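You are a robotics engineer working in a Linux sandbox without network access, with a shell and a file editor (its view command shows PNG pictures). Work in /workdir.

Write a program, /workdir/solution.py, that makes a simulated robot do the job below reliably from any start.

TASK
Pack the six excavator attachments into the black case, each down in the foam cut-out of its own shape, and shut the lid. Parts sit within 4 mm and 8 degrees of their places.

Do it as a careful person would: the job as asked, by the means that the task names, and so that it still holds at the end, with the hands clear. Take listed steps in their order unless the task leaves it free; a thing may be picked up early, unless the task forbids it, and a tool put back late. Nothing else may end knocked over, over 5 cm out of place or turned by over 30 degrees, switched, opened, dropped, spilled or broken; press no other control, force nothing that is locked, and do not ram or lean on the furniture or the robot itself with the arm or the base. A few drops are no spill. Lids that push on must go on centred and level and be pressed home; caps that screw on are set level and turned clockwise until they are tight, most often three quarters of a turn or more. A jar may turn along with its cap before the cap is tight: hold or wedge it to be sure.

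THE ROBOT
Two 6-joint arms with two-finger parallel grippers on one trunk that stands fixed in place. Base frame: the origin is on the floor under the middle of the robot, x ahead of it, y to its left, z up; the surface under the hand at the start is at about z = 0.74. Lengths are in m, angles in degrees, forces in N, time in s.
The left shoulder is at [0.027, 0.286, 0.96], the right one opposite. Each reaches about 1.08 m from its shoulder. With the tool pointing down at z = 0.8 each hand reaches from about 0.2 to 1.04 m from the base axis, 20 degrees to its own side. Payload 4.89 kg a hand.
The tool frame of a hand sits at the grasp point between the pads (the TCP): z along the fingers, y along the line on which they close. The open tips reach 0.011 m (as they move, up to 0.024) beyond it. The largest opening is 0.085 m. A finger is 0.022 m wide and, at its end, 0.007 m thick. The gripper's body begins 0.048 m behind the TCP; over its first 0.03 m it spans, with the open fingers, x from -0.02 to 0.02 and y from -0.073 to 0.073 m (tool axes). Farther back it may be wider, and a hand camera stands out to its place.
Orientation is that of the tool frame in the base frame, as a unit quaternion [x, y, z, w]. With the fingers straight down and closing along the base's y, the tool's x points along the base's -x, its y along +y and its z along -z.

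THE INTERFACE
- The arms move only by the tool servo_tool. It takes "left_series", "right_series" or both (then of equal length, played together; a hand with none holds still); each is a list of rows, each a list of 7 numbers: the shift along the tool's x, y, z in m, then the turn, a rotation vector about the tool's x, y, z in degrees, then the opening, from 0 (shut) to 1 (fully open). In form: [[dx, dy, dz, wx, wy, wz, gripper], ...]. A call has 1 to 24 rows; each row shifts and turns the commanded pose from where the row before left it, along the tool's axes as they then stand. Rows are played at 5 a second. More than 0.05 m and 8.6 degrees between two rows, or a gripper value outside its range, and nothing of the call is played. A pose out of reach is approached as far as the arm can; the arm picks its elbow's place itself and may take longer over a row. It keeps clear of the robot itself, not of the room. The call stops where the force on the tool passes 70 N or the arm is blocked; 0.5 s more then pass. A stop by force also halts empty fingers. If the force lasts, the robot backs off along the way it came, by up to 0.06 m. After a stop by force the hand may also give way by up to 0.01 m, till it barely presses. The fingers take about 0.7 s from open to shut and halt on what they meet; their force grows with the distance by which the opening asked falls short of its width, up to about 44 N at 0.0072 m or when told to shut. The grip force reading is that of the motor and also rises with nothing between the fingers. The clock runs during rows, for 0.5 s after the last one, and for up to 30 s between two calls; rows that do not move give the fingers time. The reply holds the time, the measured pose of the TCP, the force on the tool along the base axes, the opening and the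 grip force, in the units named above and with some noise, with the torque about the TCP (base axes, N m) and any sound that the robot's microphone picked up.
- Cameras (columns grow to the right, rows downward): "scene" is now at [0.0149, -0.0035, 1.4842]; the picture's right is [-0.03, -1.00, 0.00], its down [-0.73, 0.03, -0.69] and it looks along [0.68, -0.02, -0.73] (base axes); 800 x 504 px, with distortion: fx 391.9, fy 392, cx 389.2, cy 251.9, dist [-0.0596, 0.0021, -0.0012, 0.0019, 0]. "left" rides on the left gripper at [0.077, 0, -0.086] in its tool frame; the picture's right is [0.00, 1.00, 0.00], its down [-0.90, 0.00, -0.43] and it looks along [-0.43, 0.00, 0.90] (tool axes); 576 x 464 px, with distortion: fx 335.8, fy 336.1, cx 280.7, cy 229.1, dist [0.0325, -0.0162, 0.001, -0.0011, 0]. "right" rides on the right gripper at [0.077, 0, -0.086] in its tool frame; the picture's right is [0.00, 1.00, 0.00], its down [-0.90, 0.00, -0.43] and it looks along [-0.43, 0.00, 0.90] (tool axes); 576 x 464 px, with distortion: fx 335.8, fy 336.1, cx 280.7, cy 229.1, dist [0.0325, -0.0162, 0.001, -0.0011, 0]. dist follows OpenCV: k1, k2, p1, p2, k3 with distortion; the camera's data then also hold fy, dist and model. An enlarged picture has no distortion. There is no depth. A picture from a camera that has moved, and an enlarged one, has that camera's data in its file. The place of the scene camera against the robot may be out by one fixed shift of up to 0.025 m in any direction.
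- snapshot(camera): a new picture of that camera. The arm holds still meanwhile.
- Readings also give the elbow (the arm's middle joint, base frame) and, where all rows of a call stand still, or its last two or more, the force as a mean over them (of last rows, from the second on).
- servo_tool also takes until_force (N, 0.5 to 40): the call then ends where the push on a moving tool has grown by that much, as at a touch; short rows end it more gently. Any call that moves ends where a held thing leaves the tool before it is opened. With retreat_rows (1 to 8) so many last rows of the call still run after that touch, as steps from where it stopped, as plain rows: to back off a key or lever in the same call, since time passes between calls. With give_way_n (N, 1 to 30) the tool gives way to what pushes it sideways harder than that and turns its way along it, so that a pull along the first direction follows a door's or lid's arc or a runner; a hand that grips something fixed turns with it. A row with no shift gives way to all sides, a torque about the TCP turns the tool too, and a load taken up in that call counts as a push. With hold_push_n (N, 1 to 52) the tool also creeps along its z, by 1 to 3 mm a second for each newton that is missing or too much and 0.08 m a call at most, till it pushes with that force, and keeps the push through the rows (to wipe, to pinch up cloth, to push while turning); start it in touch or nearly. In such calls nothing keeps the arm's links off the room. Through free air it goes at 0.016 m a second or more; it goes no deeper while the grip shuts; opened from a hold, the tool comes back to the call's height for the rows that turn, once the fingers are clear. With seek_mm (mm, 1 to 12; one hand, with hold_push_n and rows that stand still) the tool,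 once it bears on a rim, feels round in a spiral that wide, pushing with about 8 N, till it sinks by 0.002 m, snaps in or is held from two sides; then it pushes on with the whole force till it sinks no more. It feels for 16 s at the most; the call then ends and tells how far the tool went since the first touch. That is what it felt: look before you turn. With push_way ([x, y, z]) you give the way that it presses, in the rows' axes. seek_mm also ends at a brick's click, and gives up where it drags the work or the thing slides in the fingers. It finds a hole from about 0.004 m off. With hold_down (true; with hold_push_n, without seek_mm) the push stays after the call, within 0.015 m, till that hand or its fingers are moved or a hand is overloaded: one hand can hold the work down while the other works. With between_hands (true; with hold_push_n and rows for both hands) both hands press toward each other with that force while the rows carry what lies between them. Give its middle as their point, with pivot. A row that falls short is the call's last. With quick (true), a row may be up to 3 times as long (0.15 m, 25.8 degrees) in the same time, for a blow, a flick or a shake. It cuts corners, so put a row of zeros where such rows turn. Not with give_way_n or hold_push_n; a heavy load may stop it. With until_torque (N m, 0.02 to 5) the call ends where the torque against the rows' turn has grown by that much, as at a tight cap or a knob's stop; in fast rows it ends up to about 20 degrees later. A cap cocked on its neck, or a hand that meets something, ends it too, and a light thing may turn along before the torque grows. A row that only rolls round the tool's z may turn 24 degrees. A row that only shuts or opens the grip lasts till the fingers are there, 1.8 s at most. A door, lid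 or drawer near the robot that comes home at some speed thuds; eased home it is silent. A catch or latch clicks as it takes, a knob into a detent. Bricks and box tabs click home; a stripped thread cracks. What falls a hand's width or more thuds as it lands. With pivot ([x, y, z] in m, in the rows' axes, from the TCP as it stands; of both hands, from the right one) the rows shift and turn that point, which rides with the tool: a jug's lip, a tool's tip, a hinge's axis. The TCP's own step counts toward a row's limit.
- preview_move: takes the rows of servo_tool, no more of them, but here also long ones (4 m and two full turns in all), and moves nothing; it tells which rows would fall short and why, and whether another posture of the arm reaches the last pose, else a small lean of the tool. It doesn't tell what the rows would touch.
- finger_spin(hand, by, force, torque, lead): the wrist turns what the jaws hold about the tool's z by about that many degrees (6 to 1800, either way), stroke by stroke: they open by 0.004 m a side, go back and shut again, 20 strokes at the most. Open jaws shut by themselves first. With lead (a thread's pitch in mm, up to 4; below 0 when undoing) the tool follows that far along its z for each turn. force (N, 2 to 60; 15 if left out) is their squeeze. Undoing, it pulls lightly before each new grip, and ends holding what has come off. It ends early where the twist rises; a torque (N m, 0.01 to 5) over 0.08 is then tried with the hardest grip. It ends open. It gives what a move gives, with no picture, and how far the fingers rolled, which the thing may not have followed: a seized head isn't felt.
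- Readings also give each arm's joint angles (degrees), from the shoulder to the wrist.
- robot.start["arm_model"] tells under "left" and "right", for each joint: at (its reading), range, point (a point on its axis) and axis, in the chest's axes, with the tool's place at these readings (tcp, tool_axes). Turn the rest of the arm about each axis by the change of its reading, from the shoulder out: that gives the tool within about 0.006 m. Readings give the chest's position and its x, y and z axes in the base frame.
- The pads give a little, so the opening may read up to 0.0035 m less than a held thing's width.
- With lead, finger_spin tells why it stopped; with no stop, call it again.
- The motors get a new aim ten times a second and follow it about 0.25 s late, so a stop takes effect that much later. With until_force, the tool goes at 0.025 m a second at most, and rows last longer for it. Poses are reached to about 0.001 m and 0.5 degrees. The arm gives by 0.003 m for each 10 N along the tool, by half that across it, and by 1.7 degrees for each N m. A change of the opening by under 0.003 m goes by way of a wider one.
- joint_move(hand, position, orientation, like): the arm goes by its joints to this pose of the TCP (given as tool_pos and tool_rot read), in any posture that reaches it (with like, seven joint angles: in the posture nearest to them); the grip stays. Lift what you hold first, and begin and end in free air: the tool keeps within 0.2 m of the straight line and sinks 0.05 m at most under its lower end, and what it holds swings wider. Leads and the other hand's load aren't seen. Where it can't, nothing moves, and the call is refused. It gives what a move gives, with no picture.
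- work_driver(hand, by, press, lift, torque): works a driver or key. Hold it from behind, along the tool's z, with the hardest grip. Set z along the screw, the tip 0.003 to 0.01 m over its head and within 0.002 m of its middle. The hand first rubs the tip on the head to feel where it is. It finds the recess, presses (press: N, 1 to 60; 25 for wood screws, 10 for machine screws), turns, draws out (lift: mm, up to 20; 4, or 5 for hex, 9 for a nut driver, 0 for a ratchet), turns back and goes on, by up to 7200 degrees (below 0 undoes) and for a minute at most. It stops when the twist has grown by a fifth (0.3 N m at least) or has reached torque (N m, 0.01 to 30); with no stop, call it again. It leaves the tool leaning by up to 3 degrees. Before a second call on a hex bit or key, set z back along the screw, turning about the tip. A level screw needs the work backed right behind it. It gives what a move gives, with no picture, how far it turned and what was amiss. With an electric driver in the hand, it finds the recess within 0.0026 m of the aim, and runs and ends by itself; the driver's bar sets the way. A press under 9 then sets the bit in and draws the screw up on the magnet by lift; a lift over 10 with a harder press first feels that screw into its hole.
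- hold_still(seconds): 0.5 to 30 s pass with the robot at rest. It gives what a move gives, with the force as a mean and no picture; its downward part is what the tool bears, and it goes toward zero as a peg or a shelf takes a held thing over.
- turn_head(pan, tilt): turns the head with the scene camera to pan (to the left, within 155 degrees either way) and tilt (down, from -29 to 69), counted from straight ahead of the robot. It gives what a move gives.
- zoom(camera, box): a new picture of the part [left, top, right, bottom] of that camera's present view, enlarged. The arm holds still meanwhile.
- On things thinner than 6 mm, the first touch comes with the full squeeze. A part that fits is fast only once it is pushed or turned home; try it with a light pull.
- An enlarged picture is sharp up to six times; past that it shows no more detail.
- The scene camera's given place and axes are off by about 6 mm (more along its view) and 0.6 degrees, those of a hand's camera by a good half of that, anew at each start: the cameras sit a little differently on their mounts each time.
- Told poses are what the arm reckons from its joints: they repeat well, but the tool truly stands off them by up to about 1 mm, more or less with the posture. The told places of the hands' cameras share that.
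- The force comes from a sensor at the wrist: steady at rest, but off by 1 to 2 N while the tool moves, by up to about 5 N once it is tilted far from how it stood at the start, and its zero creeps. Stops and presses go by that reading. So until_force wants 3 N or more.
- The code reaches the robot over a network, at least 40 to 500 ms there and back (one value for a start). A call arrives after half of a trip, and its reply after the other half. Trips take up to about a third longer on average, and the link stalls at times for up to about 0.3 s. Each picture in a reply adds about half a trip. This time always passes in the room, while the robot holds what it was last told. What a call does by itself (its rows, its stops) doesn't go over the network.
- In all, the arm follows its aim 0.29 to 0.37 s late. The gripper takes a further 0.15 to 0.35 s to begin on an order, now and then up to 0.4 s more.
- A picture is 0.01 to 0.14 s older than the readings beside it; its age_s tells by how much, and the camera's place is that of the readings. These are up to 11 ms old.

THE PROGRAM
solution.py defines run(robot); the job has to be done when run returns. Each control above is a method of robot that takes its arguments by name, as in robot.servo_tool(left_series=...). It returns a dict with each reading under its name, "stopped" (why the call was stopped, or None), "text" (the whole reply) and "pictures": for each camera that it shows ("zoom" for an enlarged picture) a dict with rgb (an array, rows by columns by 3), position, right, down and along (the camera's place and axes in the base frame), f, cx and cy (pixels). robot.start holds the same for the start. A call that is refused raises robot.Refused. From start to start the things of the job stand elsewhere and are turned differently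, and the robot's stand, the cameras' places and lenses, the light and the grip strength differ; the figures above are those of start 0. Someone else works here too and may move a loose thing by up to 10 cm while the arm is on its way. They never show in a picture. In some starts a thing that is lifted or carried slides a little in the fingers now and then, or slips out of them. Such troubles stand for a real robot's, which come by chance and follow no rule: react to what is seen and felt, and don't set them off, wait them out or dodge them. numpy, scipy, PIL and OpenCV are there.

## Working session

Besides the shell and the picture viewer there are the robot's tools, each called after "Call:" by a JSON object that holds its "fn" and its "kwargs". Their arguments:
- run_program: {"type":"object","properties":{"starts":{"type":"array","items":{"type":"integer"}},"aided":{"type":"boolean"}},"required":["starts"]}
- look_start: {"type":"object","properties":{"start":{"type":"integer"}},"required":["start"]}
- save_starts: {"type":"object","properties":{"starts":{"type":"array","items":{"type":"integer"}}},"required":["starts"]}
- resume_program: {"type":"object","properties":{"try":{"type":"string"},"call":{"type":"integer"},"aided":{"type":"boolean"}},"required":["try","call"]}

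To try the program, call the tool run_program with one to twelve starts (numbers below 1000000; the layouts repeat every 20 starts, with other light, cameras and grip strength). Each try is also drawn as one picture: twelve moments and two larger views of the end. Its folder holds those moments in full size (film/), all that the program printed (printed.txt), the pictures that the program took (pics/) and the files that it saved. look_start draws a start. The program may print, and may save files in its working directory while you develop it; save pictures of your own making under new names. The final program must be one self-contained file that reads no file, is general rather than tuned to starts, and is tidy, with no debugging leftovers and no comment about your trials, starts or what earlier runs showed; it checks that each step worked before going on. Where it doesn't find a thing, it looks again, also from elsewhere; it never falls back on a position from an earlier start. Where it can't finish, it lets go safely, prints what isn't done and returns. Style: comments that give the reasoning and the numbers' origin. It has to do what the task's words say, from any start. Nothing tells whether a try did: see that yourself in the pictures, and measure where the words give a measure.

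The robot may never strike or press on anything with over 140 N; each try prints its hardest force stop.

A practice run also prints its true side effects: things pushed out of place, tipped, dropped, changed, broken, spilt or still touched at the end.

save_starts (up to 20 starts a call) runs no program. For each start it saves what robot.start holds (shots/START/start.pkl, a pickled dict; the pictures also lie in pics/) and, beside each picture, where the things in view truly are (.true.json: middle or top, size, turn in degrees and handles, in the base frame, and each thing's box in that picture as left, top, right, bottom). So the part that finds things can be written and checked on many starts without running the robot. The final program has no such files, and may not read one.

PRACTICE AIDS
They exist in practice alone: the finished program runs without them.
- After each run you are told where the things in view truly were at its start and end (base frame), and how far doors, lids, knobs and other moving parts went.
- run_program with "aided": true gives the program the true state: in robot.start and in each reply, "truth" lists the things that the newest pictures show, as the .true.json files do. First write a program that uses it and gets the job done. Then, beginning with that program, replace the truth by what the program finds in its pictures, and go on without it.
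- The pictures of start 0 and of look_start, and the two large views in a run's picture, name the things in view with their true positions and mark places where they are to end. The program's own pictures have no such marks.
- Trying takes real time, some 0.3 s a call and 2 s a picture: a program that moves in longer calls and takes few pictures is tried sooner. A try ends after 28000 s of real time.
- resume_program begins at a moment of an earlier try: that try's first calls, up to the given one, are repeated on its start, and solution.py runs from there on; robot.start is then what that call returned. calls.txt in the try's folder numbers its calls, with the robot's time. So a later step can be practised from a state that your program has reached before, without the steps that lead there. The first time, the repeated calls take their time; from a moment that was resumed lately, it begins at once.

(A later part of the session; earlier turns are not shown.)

```bash
cd /workdir && ls && wc -l src/*.py && cat dev/build.sh && cat src/00_head.py && cat src/10_geometry.py
```

```text
__pycache__
dev
pics
runs
shots
solution.py
src
src_v1
src_v2
src_v3
src_v4
start0
tmp
     1 src/00_head.py
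   329 src/10_geometry.py
   485 src/20_vision.py
   196 src/30_arm.py
   224 src/40_motion.py
   631 src/50_job.py
  1866 total
#!/bin/bash
cd /workdir
if [ "$1" = final ]; then cat src/*.py > solution.py; else cat src/*.py dev/debug.py $1 > solution.py; fi
python3 -m py_compile solution.py && wc -l solution.py
"""Packs six excavator attachments into their foam cut-outs and shuts the case."""
import itertools
from collections import Counter, defaultdict, namedtuple
from contextlib import suppress
from functools import lru_cache, partial

import cv2
import numpy as np
from numpy.lib.stride_tricks import sliding_window_view
from scipy.optimize import least_squares
from scipy.sparse import csr_matrix
from scipy.sparse.csgraph import dijkstra
from scipy.spatial import ConvexHull, cKDTree
from scipy.spatial.transform import Rotation

MM = 0.001
HANDS = ("left", "right")
TABLE_Z = 0.74  # from the job's description; the case's measured foot refines it


# ------------------------------------------------------------------ frames

def frame(R=None, p=(0, 0, 0)):
    T = np.eye(4)
    T[:3, 3] = p
    if R is not None:
        T[:3, :3] = R
    return T


def shift(x=0.0, y=0.0, z=0.0):
    return frame(p=(x, y, z))


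def turn(axis, degrees):
    return frame(Rotation.from_euler(axis, degrees, degrees=True).as_matrix())


def flat(x, y, z, yaw):
    return shift(x, y, z) @ turn("z", yaw)


def twist(v):
    """The frame for six small numbers: a shift in m and a rotation vector in rad."""
    return frame(Rotation.from_rotvec(v[3:]).as_matrix(), v[:3])


def untwist(T):
    return np.r_[T[:3, 3], Rotation.from_matrix(T[:3, :3]).as_rotvec()]


def inv(T):
    return frame(T[:3, :3].T, -T[:3, :3].T @ T[:3, 3])


def carry(T, points):
    return np.asarray(points) @ T[:3, :3].T + T[:3, 3]


def unit(v):
    return v / np.maximum(np.linalg.norm(v, axis=-1, keepdims=True), 1e-12)


def yaw_of(T):
    return np.degrees(np.arctan2(T[1, 0], T[0, 0]))


def tilt_of(T):
    return np.degrees(np.arccos(np.clip(T[2, 2], -1, 1)))


def level(T, z):
    return flat(*T[:2, 3], z, yaw_of(T))


def wrap(degrees):
    return (degrees + 180) % 360 - 180


def nearest(place, places):
    return min((np.linalg.norm(place - other) for other in places), default=np.inf)


def beyond(hull, points):
    """How far points lie outside a convex hull on the table; below 0 inside."""
    return (points[..., :2] @ hull.equations[:, :2].T + hull.equations[:, 2]).max(-1)


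def sides(count):
    """Turns that take count directions, spread evenly over the sphere by the golden angle, to the z axis."""
    return np.array([turn("y", np.degrees(np.arccos(1 - (2 * k + 1) / count))) @ turn("z", 137.508 * k) for k in range(count)])


def apart(A, B):
    """Distance (m) and angle (degrees) between two frames."""
    cosine = (np.trace(A[:3, :3].T @ B[:3, :3]) - 1) / 2
    return np.linalg.norm(A[:3, 3] - B[:3, 3]), np.degrees(np.arccos(np.clip(cosine, -1, 1)))


# ------------------------------------------------------------------ shapes
# All sizes of things are in mm. They were measured by fitting these outlines
# to enlarged hand-camera pictures taken from many sides; good to about 0.3 mm.

def ring(x, y, r, n=12, start=0.0):
    a = np.radians(start + np.arange(n) * 360 / n)
    return np.c_[x + r * np.cos(a), y + r * np.sin(a)]


def rect(x0, x1, y0, y1):
    return [(x0, y0), (x1, y0), (x1, y1), (x0, y1)]


def rounded(x0, x1, y0, y1, r=3.5):
    centres = [(x1 - r, y1 - r), (x0 + r, y1 - r), (x0 + r, y0 + r), (x1 - r, y0 + r)]
    return np.vstack([ring(x, y, r, 8, 90 * k)[:3] for k, (x, y) in enumerate(centres)])


def anticlockwise(outline):
    p = np.array(outline, float)
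    q = np.roll(p, -1, 0)
    return p if (p[:, 0] * q[:, 1] - p[:, 1] * q[:, 0]).sum() > 0 else p[::-1]


def within(outline, points):
    a, b = outline, np.roll(outline, -1, 0)
    x, y = points[:, :1], points[:, 1:2]
    cross = a[:, 0] + (b[:, 0] - a[:, 0]) * (y - a[:, 1]) / (b[:, 1] - a[:, 1] + 1e-12)
    return (((a[:, 1] > y) != (b[:, 1] > y)) & (x < cross)).sum(1) % 2 == 1


def along_edges(A, B, step):
    """Points every step along the edges A-B: their edge numbers, places and directions."""
    counts = np.maximum(1, np.round(np.linalg.norm(B - A, axis=1) / step).astype(int))
    edge = np.repeat(np.arange(len(A)), counts)
    t = np.concatenate([(np.arange(n) + 0.5) / n for n in counts])
    return edge, A[edge] + (B - A)[edge] * t[:, None], unit(B - A)[edge]


class Prism:
    """A convex outline drawn out along an axis. Painted ones bear the part's own colour."""

    def __init__(self, axis, lo, hi, outline, painted=True):
        p = anticlockwise(outline)
        n = len(p)
        d = np.roll(p, -1, 0) - p
        order = {"z": [0, 1, 2], "y": [0, 2, 1], "x": [2, 0, 1]}[axis]
        heights = np.repeat(sorted((lo, hi)), n)
        self.painted = painted
        self.corners = np.c_[np.r_[p, p], heights][:, order] * MM
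        sides = unit(np.c_[d[:, 1], -d[:, 0], np.zeros(n)])
        self.normals = np.r_[sides, [[0, 0, -1], [0, 0, 1]]][:, order]
        self.offsets = (self.normals @ self.corners.T).max(1)
        i, j = np.arange(n), (np.arange(n) + 1) % n
        # Each edge: its two corners and the two faces that meet in it.
        self.edges = np.r_[np.c_[i, j, i, 0 * i + n], np.c_[i + n, j + n, i, 0 * i + n + 1], np.c_[j, j + n, i, j]]

    def crossing(self, points, eye, grow=0.0):
        """Where the lines from points (0) to eye (1) leave it; 0 for those that miss it."""
        room = self.offsets + grow - points @ self.normals.T
        rate = (eye - points) @ self.normals.T
        t = room / np.where(np.abs(rate) < 1e-12, 1e-12, rate)
        enter, leave = np.where(rate < -1e-12, t, 0).max(1), np.where(rate >= -1e-12, t, 1).min(1)
        return np.where(enter < leave, leave, 0)


class Shape:
    """A thing made of prisms, with points along its edges for fitting it to pictures.
    contrast is that of a plain edge on it, in the square root of the brightness."""

    def __init__(self, prisms, step=1.2 * MM, contrast=0.035):
        self.prisms, self.contrast = prisms, contrast
        self.corners = np.vstack([p.corners for p in prisms])
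        self.middle = (self.corners.min(0) + self.corners.max(0)) / 2
        self.radius = np.linalg.norm(self.corners - self.middle, axis=1).max()
        A, B = (np.vstack([p.corners[p.edges[:, k]] for p in prisms]) for k in (0, 1))
        edge, self.points, self.ways = along_edges(A, B, step)
        self.faces = [np.vstack([p.normals[p.edges[:, k]] for p in prisms])[edge] for k in (2, 3)]
        self.sharp = (self.faces[0] * self.faces[1]).sum(1) < 0.75  # facets of round things make no edge

    def hides(self, points, eye, grow):
        return np.any([prism.crossing(points, eye, grow) for prism in self.prisms], 0)

    def centre(self):
        """The centre of its volume, which stands in for that of its weight."""
        grid = self.middle + np.array(list(itertools.product(np.arange(-self.radius, self.radius, 2.5 * MM), repeat=3)))
        return grid[np.any([(grid @ p.normals.T < p.offsets).all(1) for p in self.prisms], 0)].mean(0)

    def patches(self, eye):
        """Points 5 mm apart on a screen through its middle that faces eye: those where eye sees paint,
        those where it sees bare metal, and those up to 10 mm outside the outline."""
        across = np.linalg.svd([eye - self.middle])[2][1:]
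        steps = np.arange(-self.radius - 0.012, self.radius + 0.012, 0.005)
        screen = self.middle + np.array(list(itertools.product(steps, steps))) @ across
        crossings = np.array([prism.crossing(2 * screen - eye, eye) for prism in self.prisms])
        hit, painted = crossings.any(0), np.array([prism.painted for prism in self.prisms])[crossings.argmax(0)]
        near = cv2.dilate(hit.reshape(len(steps), -1).astype(np.uint8), np.ones((5, 5))).ravel() > 0
        return screen[hit & painted], screen[hit & ~painted], screen[near & ~hit]

    def edges(self, eye):
        """The edges seen from eye: points, directions, weights, and the sign of their contrast (0: any)."""
        a, b = (((eye - self.points) * face).sum(1) > 0 for face in self.faces)
        i = np.flatnonzero((a != b) | (a & b & self.sharp))
        i = i[~self.hides(self.points[i], eye, -0.3 * MM)]
        # Outlines show more surely than creases between two faces of one colour.
        return self.points[i], self.ways[i], np.where((a != b)[i], 1.0, 0.5), np.zeros(len(i))


def mirrored(half):
    return half + [(-x, z) for x, z in half[::-1]]


def bracket(middle, inner, outer, cheek, pins, painted=True):
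    """Two cheeks, one over the other, with steel pins through them."""
    return ([Prism("z", middle + s * inner, middle + s * outer, cheek, painted) for s in (1, -1)]
            + [Prism("z", middle - outer - 1, middle + outer + 1, ring(x, y, 3.05), False) for x, y in pins])


BREAKER = Shape(
    bracket(16, 10.2, 13.7, rounded(-70.1, -56.9, -18.7, 18.7), [(-64.3, 11), (-64.3, -11)], False)
    + [Prism("z", 0.3, 31.7, rect(-56.9, -52.3, -21.9, 21.9), False),
       Prism("z", 1, 31, [(-52.3, 16.8), (9.4, 16.8), (29.6, 9.6), (29.6, -9.6), (9.4, -16.8), (-52.3, -16.8)]),
       Prism("x", 29.6, 35.7, ring(0, 16, 6.9), False),
       Prism("x", 35.7, 61.7, ring(0, 16, 4.1), False),
       Prism("y", -1, 1, [(61.7, 12), (70, 15), (70, 17), (61.7, 20)], False),
       Prism("z", 30, 32, rect(-38.4, -6.3, -6.1, 6.1), False)]
    + [Prism("z", 30, 32.8, ring(x, y, 2.1, 6), False) for x in (-44.3, -22.4, 1.6) for y in (12, -12)])

RIPPER = Shape(
    bracket(16.2, 12.1, 15.7, rounded(-47, -34, -12.9, 22.7), [(-41.1, 15.9), (-41.1, -6.1)])
    + [Prism("z", 0.4, 32, rect(-34, -28.3, -14.9, 24.6)),
       Prism("z", 4.9, 27.5, [(-28.3, -7.1), (9.7, 3), (14.1, 21.8), (-28.3, 22.8)]),
       Prism("z", 4.9, 27.5, [(9.7, 3), (28.1, -4.1), (39.6, 7.7), (14.1, 21.8)]),
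       Prism("z", 0.6, 31.8, [(-28.3, -3.3), (7.9, 6.5), (9.7, 17.9), (-28.3, 18.9)]),
       Prism("z", 9.4, 23, [(28.1, -4.1), (43.7, -24.9), (46.5, -23.2), (39.6, 7.7)], False)])

BUCKET = Shape(
    bracket(17, 8, 11.8, rounded(-36.5, -5.1, 19.1, 28.8, 3), [(-30.8, 24), (-10.8, 24)])
    + [Prism("z", 0.2, 33.8, [(-43.9, 0.1), (-39.9, -18.5), (-23.2, -29.2), (31.1, -29.2), (23.4, -16.4),
                              (-8.9, 19.1), (-33.6, 19.1)])]
    + [Prism("z", z - 3.4, z + 3.4, [(25.9, -29.3), (45, -28.7), (45, -27.7), (25.9, -23.2)])
       for z in (4.5, 17, 29.5)], contrast=0.02)  # dark grey hardly stands out from foam or shadow

COUPLER = Shape(
    bracket(15.8, 10.7, 15.3,
            [(-25.9, -10), (19.7, -10), (23, -9), (25, -6.6), (28.2, 1.7), (28.7, 5.4), (27.4, 8.4), (19, 17.5),
             (15.8, 20), (12.2, 20.9), (-14.1, 20.9), (-17.5, 19.9), (-19.5, 17), (-28.6, -6.5), (-28.5, -9)],
            [(-11.1, 14), (10.9, 14)])
    + [Prism("z", 3.6, 28, [(-25.9, -10), (-23.9, -20.8), (-11.2, -20.8), (-15.1, -10)]),
       Prism("z", 3.6, 28, [(6.9, -10), (9, -20.8), (21.6, -20.8), (17.8, -10)]),
       Prism("z", 5.1, 26.5, rect(-19.5, 18.3, -6.6, 7.6), False)])

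COMPACTOR = Shape(
    [Prism("y", -22.9, 22.9, mirrored([(29.9, 0.3), (36.8, 5.3), (36.1, 7.2)]), False),
     Prism("z", 31.4, 34.2, rect(-19.9, 19.9, -21.8, 21.8))]
    + [prism for s in (1, -1) for prism in (
        Prism("y", s * 18.9, s * 21.8, mirrored([(27.5, 9.1), (19.9, 34.2)])),
        Prism("y", s * 9.1, s * 12.8, rounded(-16.8, 16.8, 34.2, 46.1)),
        Prism("y", -13.8, 13.8, ring(s * 11, 40.3, 3.05), False))])

MAGNET = Shape([Prism("z", 2.6, 21.7, ring(0, 0, 27, 32)), Prism("z", 0, 2.6, ring(0, 0, 26.5, 32), False),
                Prism("z", 21, 36.8, ring(0, 0, 11.05, 20)), Prism("z", 36, 43, ring(0, 0, 4.05), False)])

# The case's frame: origin on the table under its middle, x along the hinge, y towards the hinge.
FLOOR, FOAM, RIM = 12.2, 27.9, 32.0  # heights of the cut-outs' floor, the foam's top and the rim
RIM_OUTSIDE, RIM_INSIDE = (150.5, 105.5), (143.4, 98.5)  # half lengths
CUT_OUTS = {name: anticlockwise(outline) * MM for name, outline in {
    "breaker": [(-131.5, 35.3), (-127.9, 31.9), (-118.7, 31.9), (-118.7, 28.6), (-110.5, 28.6), (-110.5, 33.6),
                (-49.8, 33.6), (-28.5, 41), (-28.5, 43.6), (-22.5, 43.6), (-22.5, 46.6), (11.5, 46.6),
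                (11.5, 57.5), (-22.5, 57.5), (-22.5, 60.5), (-28.5, 60.5), (-28.5, 63.1), (-49.8, 70.5),
                (-110.5, 70.5), (-110.5, 75.5), (-118.7, 75.5), (-118.7, 72.2), (-127.9, 72.2), (-131.5, 68.8)],
    "bucket": [(33.9, 49), (38.7, 29), (56.2, 18.3), (126.5, 18.9), (126.5, 22.4), (108.6, 26.7), (103.9, 34.3),
               (74.3, 66.8), (76.2, 69.4), (76.3, 76.1), (72.9, 79.5), (45.3, 79.5), (41.9, 76.6), (41.8, 69.8),
               (43.8, 67.1)],
    "ripper": [(-119.2, -84), (-115.8, -87.4), (-83.9, -87.4), (-80.8, -84), (-80.8, -74.6), (-78.6, -74.6),
               (-78.6, -65.5), (-86.9, -65.5), (-96.5, -29.1), (-89.9, -12), (-68.1, 4.7), (-71.5, 9.7),
               (-104, 2.3), (-118.5, -24.6), (-119.5, -65.5), (-121.5, -65.5), (-121.5, -74.6), (-119.2, -74.6)],
    "compactor": rect(-51.5, -2.5, -83.5, -6.5),
    "magnet": ring(40, -55, 29.05, 16, 11.25),
    "coupler": [(91.6, -61.4), (93.7, -66.8), (120, -77), (124.4, -76.9), (124.9, -74.4), (136.5, -72.1),
                (136.5, -56.2), (125.6, -59.4), (125.6, -41.3), (136.5, -39.1), (136.5, -23.1), (125.6, -26.8),
                (123.7, -21.4), (110.6, -16.4), (105.4, -17.5), (93.7, -28.4), (91.6, -33.4)]}.items()}

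# The lid's frame: origin on the hinge; at 0 degrees its axes are the case's.
HINGE = shift(0, 108 * MM, RIM * MM)
LID_OPEN = 100.0  # it rests on its stop
LID_FRONT, LID_THICK = -213.5, 37.5
LIP = (-25, 25, -225, LID_FRONT, 8, 12)  # the finger lip in the middle of the lid's front


def box(x0, x1, y0, y1, z0, z1):
    return Prism("z", z0, z1, rect(x0, x1, y0, y1))


LID = Shape([box(-150.5, 150.5, LID_FRONT, -2.5, 0, LID_THICK), box(*LIP)], 3 * MM)
# It is a shallow tray, and the fingers' knuckles may reach into it: top, four walls, lip and latches.
LID_BOXES = [box(-150.5, 150.5, LID_FRONT, -2.5, 24, LID_THICK), box(*LIP),
             box(-150.5, 150.5, LID_FRONT, -206, 0, 24), box(-150.5, 150.5, -10, -2.5, 0, 24),
             box(-150.5, -143, LID_FRONT, -2.5, 0, 24), box(143, 150.5, LID_FRONT, -2.5, 0, 24),
             box(-104, -78, -216.5, LID_FRONT, 0, 17), box(78, 104, -216.5, LID_FRONT, 0, 17)]
BASE_BOXES = [box(-150.5, 150.5, -105.5, 105.5, 0, FOAM),
              box(-150.5, 150.5, -108.5, -98.5, 0, RIM), box(-150.5, 150.5, 98.5, 111, 0, RIM),
              box(-150.5, -143.4, -105.5, 105.5, 0, RIM), box(143.4, 150.5, -105.5, 105.5, 0, RIM)]
BASE = Shape(BASE_BOXES, 1.0)


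def lid_frame(case, degrees=LID_OPEN):
    return case @ HINGE @ turn("x", -degrees)


# A grip in a part's frame (mm): where the middle between the fingertips goes, the direction in which
# the fingers close, the width between them, and a penalty for a less sure hold. The tips stay 19 mm
# or more over the part's foot, since the cut-outs are 15.7 mm deep and have no room for fingers.
Grip = namedtuple("Grip", "x y z direction width penalty")
# seat: where the part's outline has the same 1.5 mm of room all round in its cut-out.
# turns: the turns about its upright that leave it the same.
Part = namedtuple("Part", "name shape colour seat turns grips")
PARTS = [
    Part("compactor", COMPACTOR, "orange", flat(-27 * MM, -45 * MM, FLOOR * MM, 90), (0, 180),
         [Grip(0, 0, 22, 90, 43.6, 0), Grip(0, 0, 22, 0, 39.8, 2)]),
    Part("breaker", BREAKER, "yellow", flat(-59.8 * MM, 52.05 * MM, FLOOR * MM, 0), (0,),
         [Grip(-16, 0, 19, 90, 33.6, 0), Grip(-2, 0, 19, 90, 33.6, 1), Grip(-32, 0, 19, 90, 33.6, 1)]),
    Part("bucket", BUCKET, "grey", flat(79.7 * MM, 49.2 * MM, FLOOR * MM, 0), (0,),
         [Grip(-15.5, -0.2, 19.5, 90, 58, 0), Grip(-16.2, -8.65, 21, 42.3, 48.3, 4)]),
    Part("ripper", RIPPER, "red", flat(-95.1 * MM, -38.8 * MM, FLOOR * MM, 90), (0,),
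         [Grip(-31.1, 4.85, 19, 90, 39.5, 0), Grip(7.7, 10.8, 18.5, 88.7, 22.5, 1)]),
    Part("coupler", COUPLER, "blue", flat(114.1 * MM, -46.9 * MM, FLOOR * MM, 90), (0,),
         [Grip(1.7, 3.6, 20, -21.1, 50, 0), Grip(10.5, 0.05, 22, 90, 41.7, 2), Grip(-12.5, 0.05, 22, 90, 41.7, 2)]),
    Part("magnet", MAGNET, "green", flat(40 * MM, -55 * MM, FLOOR * MM, 0), tuple(range(0, 360, 30)),
         [Grip(0, 0, 27, 0, 22.1, 0)]),
]
```

```bash
cd /workdir && cat src/30_arm.py && cat src/40_motion.py
```

```text
# ------------------------------------------------------------------ the arms and their room

FULL_OPENING = 0.085
DOWN = frame(np.diag([-1.0, 1.0, -1.0]))  # the tool pointing down, its camera on the robot's side
REACH_IN, LET_GO = 14 * MM, 6 * MM  # how much wider than a part the fingers go round it and leave it
RELAY_COST = 7.0  # setting a part down to take it anew counts as much as a gap of 8 mm in place of 20


def tip_reach(opening):
    """How far the fingertips pass the TCP: the 57 mm links swing them from 24 mm (shut) to 11 mm (open)."""
    return 0.0243 - 0.057 + np.sqrt(0.057 ** 2 - (opening / 2 - 0.006) ** 2)


FINGER_BALLS = 20  # so many of the hand's balls, the first, are the fingers themselves


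def hand_balls(opening):
    """Balls (x, y, z, radius) in the tool frame that cover the gripper, read off pictures of its sides."""
    u, t, k = opening / 2 / MM, tip_reach(opening) / MM, opening / FULL_OPENING
    balls = [(x, s * (u + y), t, 0) for s in (1, -1) for x in (-11, 11) for y in (0, 7)]
    balls += [(x, s * (u + 6.5), t - z, 7) for s in (1, -1) for x in (-5, 5) for z in (11, 24, 37)]
    for s in (1, -1):
        outer = np.linspace((u + 22, t - 48), (55 + 9 * k, -62 - 24 * k), 4)
        inner = np.linspace((u + 6, t - 46), (13, -76), 3)
        balls += [(0, s * y, z, 9) for y, z in outer]
        balls += [(x, s * y, z, 8) for y, z in inner for x in (-11, 11)]
        balls += [(0, s * 22, -85, 21)]
    balls += [(0, 0, -68, 21), (81, 0, -102, 21), (55, 0, -118, 10), (-42, 0, -95, 17), (-42, 0, -110, 17),
              (-41, 0, -177, 7)]
    balls += [(0, 0, z, 39.5) for z in range(-125, -270, -18)]
    return np.array(balls) * MM


GRIPPER = Shape([box(-30, 30, -75, 75, -130, 25)], 1.0)  # in the head's pictures its fingers could pass for the bucket


def finger_shape(opening):
    """The fingers as the hand's own camera sees them: what they may hide."""
    u, t = opening / 2 / MM, tip_reach(opening) / MM
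    prisms = [box(-21, 21, -45, 45, -100, -47)]
    for s in (1, -1):
        prisms += [box(-11.2, 11.2, s * u, s * (u + 13), t - 42, t),
                   Prism("x", -20, 20, [(s * (u - 3), t - 40), (s * (u + 30), t - 38), (s * 75, -90), (s * 5, -75)])]
    return Shape(prisms, 1.0)


class Arm:
    """Closed-form kinematics of one arm in the posture it starts in: elbow up, wrist towards the robot."""

    def __init__(self, model, chest):
        point, axis = np.array(model["point"]) + chest, np.array(model["axis"])

        def across(a, b):
            return np.linalg.norm(np.cross(point[a] - point[b], axis[1]))
        self.shoulder = np.r_[point[0, :2], point[1, 2]]
        self.upper, self.fore = across(3, 1), across(4, 3)
        self.offset = (point[5] - point[0]) @ axis[1]
        self.wrist = abs((point[6] - point[5]) @ axis[5])
        self.tool = abs((np.array(model["tcp"]) + chest - point[5]) @ axis[6])

    def solve(self, tools):
        """For tool poses: reach to spare (m; below 0 if there is no sound posture), the last joint's
        angle and balls that cover the wrist, the forearm and the elbow."""
        z = tools[:, :3, 2]
        centre = tools[:, :3, 3] - self.tool * z
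        d = centre - self.shoulder
        radius = np.maximum(np.hypot(d[:, 0], d[:, 1]), 0.15)
        heading = np.arctan2(d[:, 1], d[:, 0]) - np.arcsin(self.offset / radius)
        ahead = np.c_[np.cos(heading), np.sin(heading), 0 * heading]
        left = np.c_[-np.sin(heading), np.cos(heading), 0 * heading]
        link = unit(np.cross(z, left))
        wrist2 = centre - self.wrist * link
        wrist1 = wrist2 - self.offset * left
        span = wrist1 - self.shoulder
        length = np.linalg.norm(span, axis=1)
        spare = self.upper + self.fore - length
        cosine = np.clip((self.upper ** 2 + length ** 2 - self.fore ** 2) / (2 * self.upper * length), -1, 1)
        way = unit(span)
        elbow = self.shoulder + self.upper * (way * cosine[:, None] + np.cross(way, left) * np.sqrt(1 - cosine ** 2)[:, None])
        roll = np.degrees(np.arctan2(-(tools[:, :3, 1] * link).sum(1), -(tools[:, :3, 0] * link).sum(1)))
        # Not sound: the last joint near its stop (175 degrees), the tool near the wrist's axis or folded
        # back on the forearm, or the arm folded up close to the trunk.
        sound = ((np.abs(roll) < 170) & (np.abs((z * left).sum(1)) < 0.8) & (length > 0.25)
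                 & ((z * unit(wrist1 - elbow)).sum(1) > -0.6) & ((link * ahead).sum(1) > -0.2))
        outward = -np.sign(self.offset) * left
        # Generous radii, since the wrist's sensor does not feel what these links touch: the housings
        # are 79 to 116 mm thick and stand 55 mm past their joints.
        chains = [(centre, wrist2 - 0.02 * link, 8, 0.048), (wrist2, wrist1 + 0.02 * outward, 9, 0.05),
                  (wrist1, elbow, 16, 0.061), (elbow, elbow - 0.16 * outward, 4, 0.065)]
        balls = [np.c_[a + (b - a) * t, np.full(len(z), r)] for a, b, n, r in chains for t in np.linspace(0, 1, n)]
        return np.where(sound, spare, -1.0), roll, np.stack(balls, 1)


class Obstacles:
    """Boxes (the bounds of prisms, each in its own frame) and the table's top."""

    def __init__(self, table_z, groups):
        self.table_z = table_z
        self.groups = []
        for pose, prisms in groups:
            lo, hi = (np.array([bound(p.corners, 0) for p in prisms]) for bound in (np.min, np.max))
            self.groups.append((inv(pose), (lo + hi) / 2, (hi - lo) / 2, lo.min(0), hi.max(0)))

    def room(self, balls, enough=0.03):
        """The gap between each ball and the nearest obstacle; gaps over enough are not told apart."""
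        flat_balls = balls.reshape(-1, 4)
        gap = np.minimum(flat_balls[:, 2] - flat_balls[:, 3] - self.table_z, enough)
        for to_local, middle, half, lo, hi in self.groups:
            p = carry(to_local, flat_balls[:, :3])
            near = np.flatnonzero(np.maximum(lo - p, p - hi).max(1) < flat_balls[:, 3] + enough)
            d = np.abs(p[near, None] - middle) - half
            distance = np.linalg.norm(np.maximum(d, 0), axis=2) + np.minimum(d.max(2), 0)
            gap[near] = np.minimum(gap[near], distance.min(1) - flat_balls[near, 3])
        return gap.reshape(balls.shape[:-1])


def placed(tools, balls):
    centres = np.einsum("nij,kj->nki", tools[:, :3, :3], balls[:, :3]) + tools[:, None, :3, 3]
    return np.concatenate([centres, np.broadcast_to(balls[:, 3:], centres.shape[:2] + (1,))], 2)


def grip_frame(grip, flip, lean):
    """The tool's pose in the part's frame. It may lean about the line on which the fingers close; the tips
    then go up by as much as their lower corner dips, and as far on, to keep the pads' touch centred."""
    lean_sine = np.sin(np.radians(lean))
    return (flat(grip.x * MM, grip.y * MM, grip.z * MM, grip.direction - 90 + flip) @ DOWN
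            @ shift(11 * MM * lean_sine, 0, -11 * MM * abs(lean_sine)) @ turn("y", lean) @ shift(z=-tip_reach(grip.width * MM)))


def grips_all_round(part):
    """Grips from every side, for a part that has toppled: (tool pose in the part's frame, width, penalty).
    They close like its usual grips, or across its thickness, wherever the pads find two faces opposite."""
    shape, centre = part.shape, part.shape.centre()
    steps = np.arange(-shape.radius - 0.02, shape.radius + 0.02, 1.5 * MM)
    grid = np.array(list(itertools.product(steps, [0], steps)))
    bases = [turn("z", t) @ flat(grip.x * MM, grip.y * MM, centre[2], grip.direction - 90)
             for grip in part.grips for t in part.turns if t < 180] + [shift(*centre) @ turn("x", 90)]
    for base in bases:
        ends = carry(base, grid - (0, 0.08, 0)), carry(base, grid + (0, 0.08, 0))
        # How far the part reaches to each side, along the closing line.
        faces = np.array([np.max([prism.crossing(*ends[::s]) for prism in shape.prisms], 0) * 0.16 - 0.08 for s in (1, -1)])
        for around, depth in itertools.product(range(0, 360, 15), (-10 * MM, -3 * MM, 4 * MM)):
            tips = turn("y", around) @ shift(z=depth)
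            x, _, z = carry(inv(tips), grid).T
            pad, passed = (np.abs(x) < 11 * MM) & (z < 0), (np.abs(x) < 14 * MM) & (z < 3 * MM)
            reach = faces[:, pad].max(1)
            touch = pad & (z > -37 * MM) & (faces > reach[:, None] - 1.1 * MM).all(0)  # the pads give that much
            area, width = touch.sum() * 1.5 ** 2, reach.sum()  # square mm, m
            if area < 25 or not 0.015 < width < 0.07 or (faces[:, passed].max(1) > reach + 3 * MM).any():
                continue
            off_centre = np.linalg.norm((grid[touch].mean(0) - carry(inv(base), centre))[::2])
            for flip in (0, 180):
                tool = base @ tips @ shift(0, (reach[0] - reach[1]) / 2, -tip_reach(width)) @ turn("z", flip)
                knuckles = placed(tool[None], hand_balls(width)[FINGER_BALLS:])
                if Obstacles(-1.0, [(np.eye(4), shape.prisms)]).room(knuckles).min() > 0:
                    yield tool, width, 200 / area + off_centre / 0.005


def landings(shape, downs):
    """Which directions in a shape point down when it has come to rest, if it is let go on a table with
    these pointing down. It tips until its centre sinks no more."""
    arms = shape.corners - shape.centre()
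    for step in np.radians(np.geomspace(3, 0.3, 200)):
        lowest = arms[(downs @ arms.T).argmax(1)]
        downs = unit(downs - step * unit(lowest - (lowest * downs).sum(1, keepdims=True) * downs))
    return downs


class Turning:
    """How a part is got upright on a free table, in up to three moves. A part that is let go with a finger
    under it rolls off that finger, so the fingers have to be at its sides. One that lies on its long side
    is therefore first stood on its end. leaving and taking hold, for each grip and each attitude, what it
    costs to finish if the part is let go, or taken up, in that way."""

    def __init__(self, part):
        self.grips, self.attitudes = list(grips_all_round(part)), sides(2000)
        downs, heights = -self.attitudes[:, 2, :3], self.attitudes[:, 2, 3:]
        heights[:, 0] = (downs @ part.shape.corners.T).max(1)
        ends, tree = landings(part.shape, downs), cKDTree(downs)
        fall = np.degrees(np.arccos(np.clip((ends * downs).sum(1), -1, 1)))
        self.upright = ends[:, 2] < -0.99
        holding = []
        for tool, width, penalty in self.grips:
            balls = placed(tool[None], hand_balls(width + REACH_IN))[0]
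            gaps = heights - downs @ balls[:, :3].T - balls[:, 3]
            slope, lean = np.degrees(np.arcsin(np.abs(downs @ tool[:3, 1]))), np.degrees(np.arccos(downs @ tool[:3, 2]))
            free = (gaps[:, :FINGER_BALLS].min(1) > 2 * MM) & (gaps[:, FINGER_BALLS:].min(1) > 9 * MM)
            holding.append(np.where(free & (slope < 33) & (lean < 66), penalty / 2 + (slope / 18) ** 2 + (lean / 32) ** 2, np.inf))
        self.taking = np.full(np.shape(holding), np.inf)
        for _ in range(3):
            afterwards = np.where(self.upright, 0, RELAY_COST + self.taking.min(0)[tree.query(ends)[1]])
            # It has to land as planned from 7 degrees all round: those are the eight nearest directions.
            self.leaving = np.array(holding) + ((fall / 10) ** 2 + afterwards)[tree.query(downs, 8)[1]].max(1)
            self.taking = holding + self.leaving.min(1, keepdims=True)


# ------------------------------------------------------------------ moving

class Setback(Exception):
    """A step did not work out. It can be tried again from what the cameras then show."""


def to_chart(tool, near_yaw):
    """A tool pose as place, yaw (the one nearest near_yaw) and lean. On straight lines in these six
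    numbers a thing that is held level stays level."""
    turned = Rotation.from_matrix((tool @ DOWN)[:3, :3])
    yaw = near_yaw + wrap(2 * np.degrees(np.arctan2(*turned.as_quat()[2:])) - near_yaw)
    return np.r_[tool[:3, 3], yaw, np.degrees((Rotation.from_euler("z", -yaw, degrees=True) * turned).as_rotvec()[:2])]


def from_chart(q):
    zero = np.zeros(len(q))
    turned = (Rotation.from_rotvec(np.radians(np.c_[zero, zero, q[:, 3]]))
              * Rotation.from_rotvec(np.radians(np.c_[q[:, 4:], zero])))
    tools = np.tile(np.eye(4), (len(q), 1, 1))
    tools[:, :3, :3], tools[:, :3, 3] = turned.as_matrix(), q[:, :3]
    return tools @ DOWN


def through(corners, step, degrees):
    """Points at most step and degrees apart on the lines through corners in the chart, without the first."""
    d = np.diff(corners, axis=0)
    counts = np.maximum(np.linalg.norm(d[:, :3], axis=1) / step, (np.abs(d[:, 3]) + np.linalg.norm(d[:, 4:], axis=1)) / degrees)
    return np.vstack([np.linspace(a, b, 2 + int(count))[1:] for a, b, count in zip(corners, corners[1:], counts)])


class Space:
    """The room that one hand has, with its fingers at some opening and perhaps a load: (pose in the tool, shape)."""

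    def __init__(self, arm, obstacles, opening, load=None):
        self.arm, self.obstacles, self.balls = arm, obstacles, hand_balls(opening)
        if load is not None:
            points = carry(load[0], load[1].points[::12])
            self.balls = np.r_[self.balls, np.c_[points, np.zeros(len(points))]]

    def gaps(self, tools):
        """At each tool pose: the fingers' gap, that of all the rest, the reach to spare and the last joint's angle."""
        tools = np.reshape(tools, (-1, 4, 4))
        spare, roll, links = self.arm.solve(tools)
        gaps = self.obstacles.room(np.concatenate([placed(tools, self.balls), links], 1), 0.06)
        return gaps[:, :FINGER_BALLS].min(1), gaps[:, FINGER_BALLS:].min(1), spare, roll

    def room(self, tools):
        """The least gap at each tool pose, or -1 where the arm cannot take it."""
        fingers, rest, spare, _ = self.gaps(tools)
        return np.where(spare > 3 * MM, np.minimum(fingers, rest), -1.0)

    def strain(self, tools):
        """How awkward each tool pose is, from 0 to infinite. The fingers are placed to 1 mm and may come that
        near to things; the rest needs 7 mm and should have 20. Spare reach leaves room for corrections."""
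        fingers, rest, spare, roll = self.gaps(tools)
        cost = (np.maximum(0, 5 - fingers / MM) + np.maximum(0, 20 - rest / MM) * 0.6
                + np.maximum(0, 35 - spare / MM) * 0.2 + (roll / 130) ** 2)
        return np.where((fingers > 1 * MM) & (rest > 7 * MM) & (spare > 6 * MM), cost, np.inf).reshape(np.shape(tools)[:-2])

    def chart(self, tool):
        """The last joint does not turn full circle, so the yaw is counted the way that it turns."""
        return to_chart(tool, self.arm.solve(tool[None])[1][0])


class Route:
    """A short way from start to goal that keeps margin off everything, or near ends that have less room, as
    much as they have. With a load, hazard weights the way's length by the places that it leads over."""

    def __init__(self, space, start, goal, margin, hazard=None):
        self.space, self.margin, self.hazard = space, margin, hazard
        self.ends = np.array([space.chart(start), space.chart(goal)])
        self.end_room = np.maximum(space.room([start, goal]), -0.01) - 1.5 * MM

    def clear(self, q):
        away = np.linalg.norm(q[:, None, :3] - self.ends[:, :3], axis=2)
        return self.space.room(from_chart(q)) >= np.minimum(self.margin, (self.end_room + 0.1 * away).min(1))

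    def free(self, corners):
        return self.clear(through(corners, 0.012, 5)).all()

    def cost(self, a, b, weighted=True):
        d, weight = b - a, 1
        if self.hazard and weighted:  # a load that falls aslant is likelier to topple
            q = np.linspace(a, b, 15)[1::2]
            weight = (self.hazard(q[..., :3]) + ((q[..., 4:] - self.ends[1, 4:]) ** 2).sum(-1) / 12 ** 2).mean(0)
        return weight * np.linalg.norm(d * np.repeat((1, 0.001), 3), axis=-1) + 2 * np.abs(d[..., 2]) + 0.005

    def network(self):
        """Poses over and behind both ends and on a grid, each in three attitudes, and the legs between them."""
        ends, table_z = self.ends, self.space.obstacles.table_z
        places = [tool[:3, 3] + (0, 0, up) - back * tool[:3, 2] for tool in from_chart(ends)
                  for up, back in ((0.015, 0), (0.03, 0), (0.06, 0), (0.12, 0), (0, 0.04), (0, 0.1), (0, 0.2))]
        low = max(ends[:, 2].min(), table_z + 0.06)
        heights = np.r_[low + np.array([0, 0.028, 0.05]), table_z + np.array([0.17, 0.25, 0.33, 0.41])]
        places += itertools.product(np.arange(0.35, 1.0, 0.08), np.arange(-0.48, 0.5, 0.08), heights)
        nodes = np.array([np.r_[place, q[3:]] for q in (*ends, ends.mean(0)) for place in places])
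        nodes = np.r_[ends, nodes[self.clear(nodes)]]
        legs = cKDTree(nodes[:, :3]).query_pairs(0.25, output_type="ndarray")
        d = nodes[legs[:, 0]] - nodes[legs[:, 1]]
        length, turned = np.linalg.norm(d[:, :3], axis=1), d[:, 3:].any(1)
        return nodes, legs[(legs[:, 0] < 2) | (length < np.where(turned, 1e-6, 0.125))]

    def search(self, nodes, legs, weighted=False):
        """The cheapest way through a network. Only the legs that it would use are checked."""
        graph, checked = csr_matrix((self.cost(*nodes[legs.T], weighted), legs.T), (len(nodes),) * 2), set()
        while True:
            before = dijkstra(graph, directed=False, indices=0, return_predecessors=True)[1]
            if before[1] < 0:
                raise Setback("a hand has no free way")
            path = [1]
            while path[0]:
                path.insert(0, before[path[0]])
            legs = {tuple(sorted(leg)) for leg in zip(path, path[1:])} - checked
            checked |= legs
            blocked = [leg for leg in legs if not self.free(nodes[list(leg)])]
            if not blocked:
                return nodes[path]
            for leg in blocked:
                graph[leg] = np.inf

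    def total(self, corners):
        return self.cost(corners[:-1], corners[1:]).sum()

    def cut_short(self, corners):
        if len(corners) < 3:
            return corners
        k = next((k for k in range(len(corners) - 1, 1, -1)
                  if self.total(corners[[0, k]]) < 1.01 * self.total(corners[:k + 1]) and self.free(corners[[0, k]])), 1)
        return np.r_[corners[:1], self.cut_short(corners[k:])]

    def drawn_in(self, corners):
        """The grid is coarse, and there may be only 7 cm of table in front of the lid. So the corners are shaken,
        a few at a time, and stay where the way is still free and costs less."""
        corners = np.r_[corners[:1], through(corners, 0.1, 90)]
        random = np.random.default_rng(0)
        for size in np.geomspace(1.5, 0.4, 1500 * (len(corners) > 2)):
            first = random.integers(len(corners) - 2)
            stretch = corners[first:first + random.integers(3, 6)]
            trial = stretch.copy()
            trial[1:-1] += size * random.normal(size=6) * (0.012, 0.012, 0.004, 12, 5, 5) * (random.random(6) < 0.6)
            if self.total(trial) < self.total(stretch) - 0.003 and self.free(trial):
                stretch[:] = trial
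        return corners

    def corners(self):
        if not self.hazard:
            return self.ends if self.free(self.ends) else self.cut_short(self.search(*self.network()))
        # Which side of the lid is best shows only when the ways have been drawn in.
        network = self.network()
        ways = [self.drawn_in(self.cut_short(self.search(*network, weighted))) for weighted in (False, True)]
        return self.cut_short(min(ways, key=self.total))


class Hand:
    def __init__(self, robot, name):
        self.robot, self.name = robot, name
        self.side = 1 if name == "left" else -1
        self.arm = Arm(robot.start["arm_model"][name], np.array(robot.start["chest position"]))
        self.read(robot.start)
        self.aim, self.asked = self.pose, min(self.opening, FULL_OPENING)
        self.camera = Camera(name, robot.start["pictures"][name], self.pose)
        self.track = []  # the places that it has been sent to

    def read(self, reply):
        self.pose = frame(Rotation.from_quat(reply[self.name + "_tool_rot"]).as_matrix(), reply[self.name + "_tool_pos"])
        self.opening = reply[self.name + "_opening"]

    def play(self, tools, openings=None, **options):
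        """One row for each tool pose, and one more to come to rest. Tells whether it got to the last."""
        openings = [self.asked] * len(tools) if openings is None else list(openings)
        steps = list(zip([*tools, tools[-1]], [*openings, openings[-1]]))
        for first in range(0, len(steps), 24):
            rows = []
            for tool, self.asked in steps[first:first + 24]:
                step = untwist(inv(self.aim) @ tool)
                # What passes a row's limits (50 mm, 8.6 degrees) is left to the next row.
                step /= max(1, np.linalg.norm(step[:3]) / 0.0495, np.linalg.norm(step[3:]) / np.radians(8.5))
                rows.append([*step[:3].tolist(), *np.degrees(step[3:]).tolist(), min(1.0, float(self.asked) / FULL_OPENING)])
                self.aim = self.aim @ twist(step)
                self.track.append(tool[:2, 3])
            reply = self.robot.servo_tool(**{self.name + "_series": rows}, **options)
            self.read(reply)
            # Rows count from the last aim, which the arm meets to 1 mm and 0.5 degrees. If it is
            # farther off, or was stopped, the aim is taken from the readings.
            distance, angle = apart(self.pose, self.aim)
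            self.aim = frame((self.pose if angle > 0.7 else self.aim)[:3, :3],
                             (self.pose if distance > 1.3 * MM or reply["stopped"] else self.aim)[:3, 3])
            if reply["stopped"] or distance > 0.012 or angle > 3 or "leant on" in reply["text"]:
                return False
        return True

    def move(self, tool, step=0.04, **options):
        """A short, straight move."""
        start = to_chart(self.aim, 0)
        return self.play(from_chart(through([start, to_chart(tool, start[3])], step, 8)), **options)

    def follow(self, corners, step):
        """Each corner is given twice, so that the arm, which lags, does not cut it."""
        if not self.play(from_chart(through(np.repeat(corners, 2, 0)[1:-1], step, 8))):
            raise Setback(f"the {self.name} hand was stopped on its way")

    def travel(self, goal, space, margin=0.02):
        self.follow(Route(space, self.aim, goal, margin).corners(), 0.048)

    def fingers(self, opening):
        """Opens or shuts, and gives the fingers time: they start late by up to 0.75 s."""
        self.play([self.aim] * 3, [opening] * 3)

    def holding(self):
        """Shut fingers that are still apart have a part between them: the thinnest hold is 22 mm."""
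        return self.asked == 0 and self.opening > 8 * MM

    def look(self, points=None):
        picture = self.robot.zoom(camera=self.name, box=self.camera.box(self.pose, points))["pictures"]["zoom"]
        return View(picture, self.camera, [(self.pose, finger_shape(self.opening))])

    def boxes(self):
        """The hand, wrist and forearm as obstacles for the other hand."""
        links = self.arm.solve(self.pose[None])[2][0]
        groups = [placed(self.pose[None], hand_balls(self.opening))[0]] + np.array_split(links, 8)
        bounds = [np.c_[(g[:, :3] - g[:, 3:]).min(0), (g[:, :3] + g[:, 3:]).max(0)] / MM for g in groups]
        return [box(*b.ravel()) for b in bounds]
```

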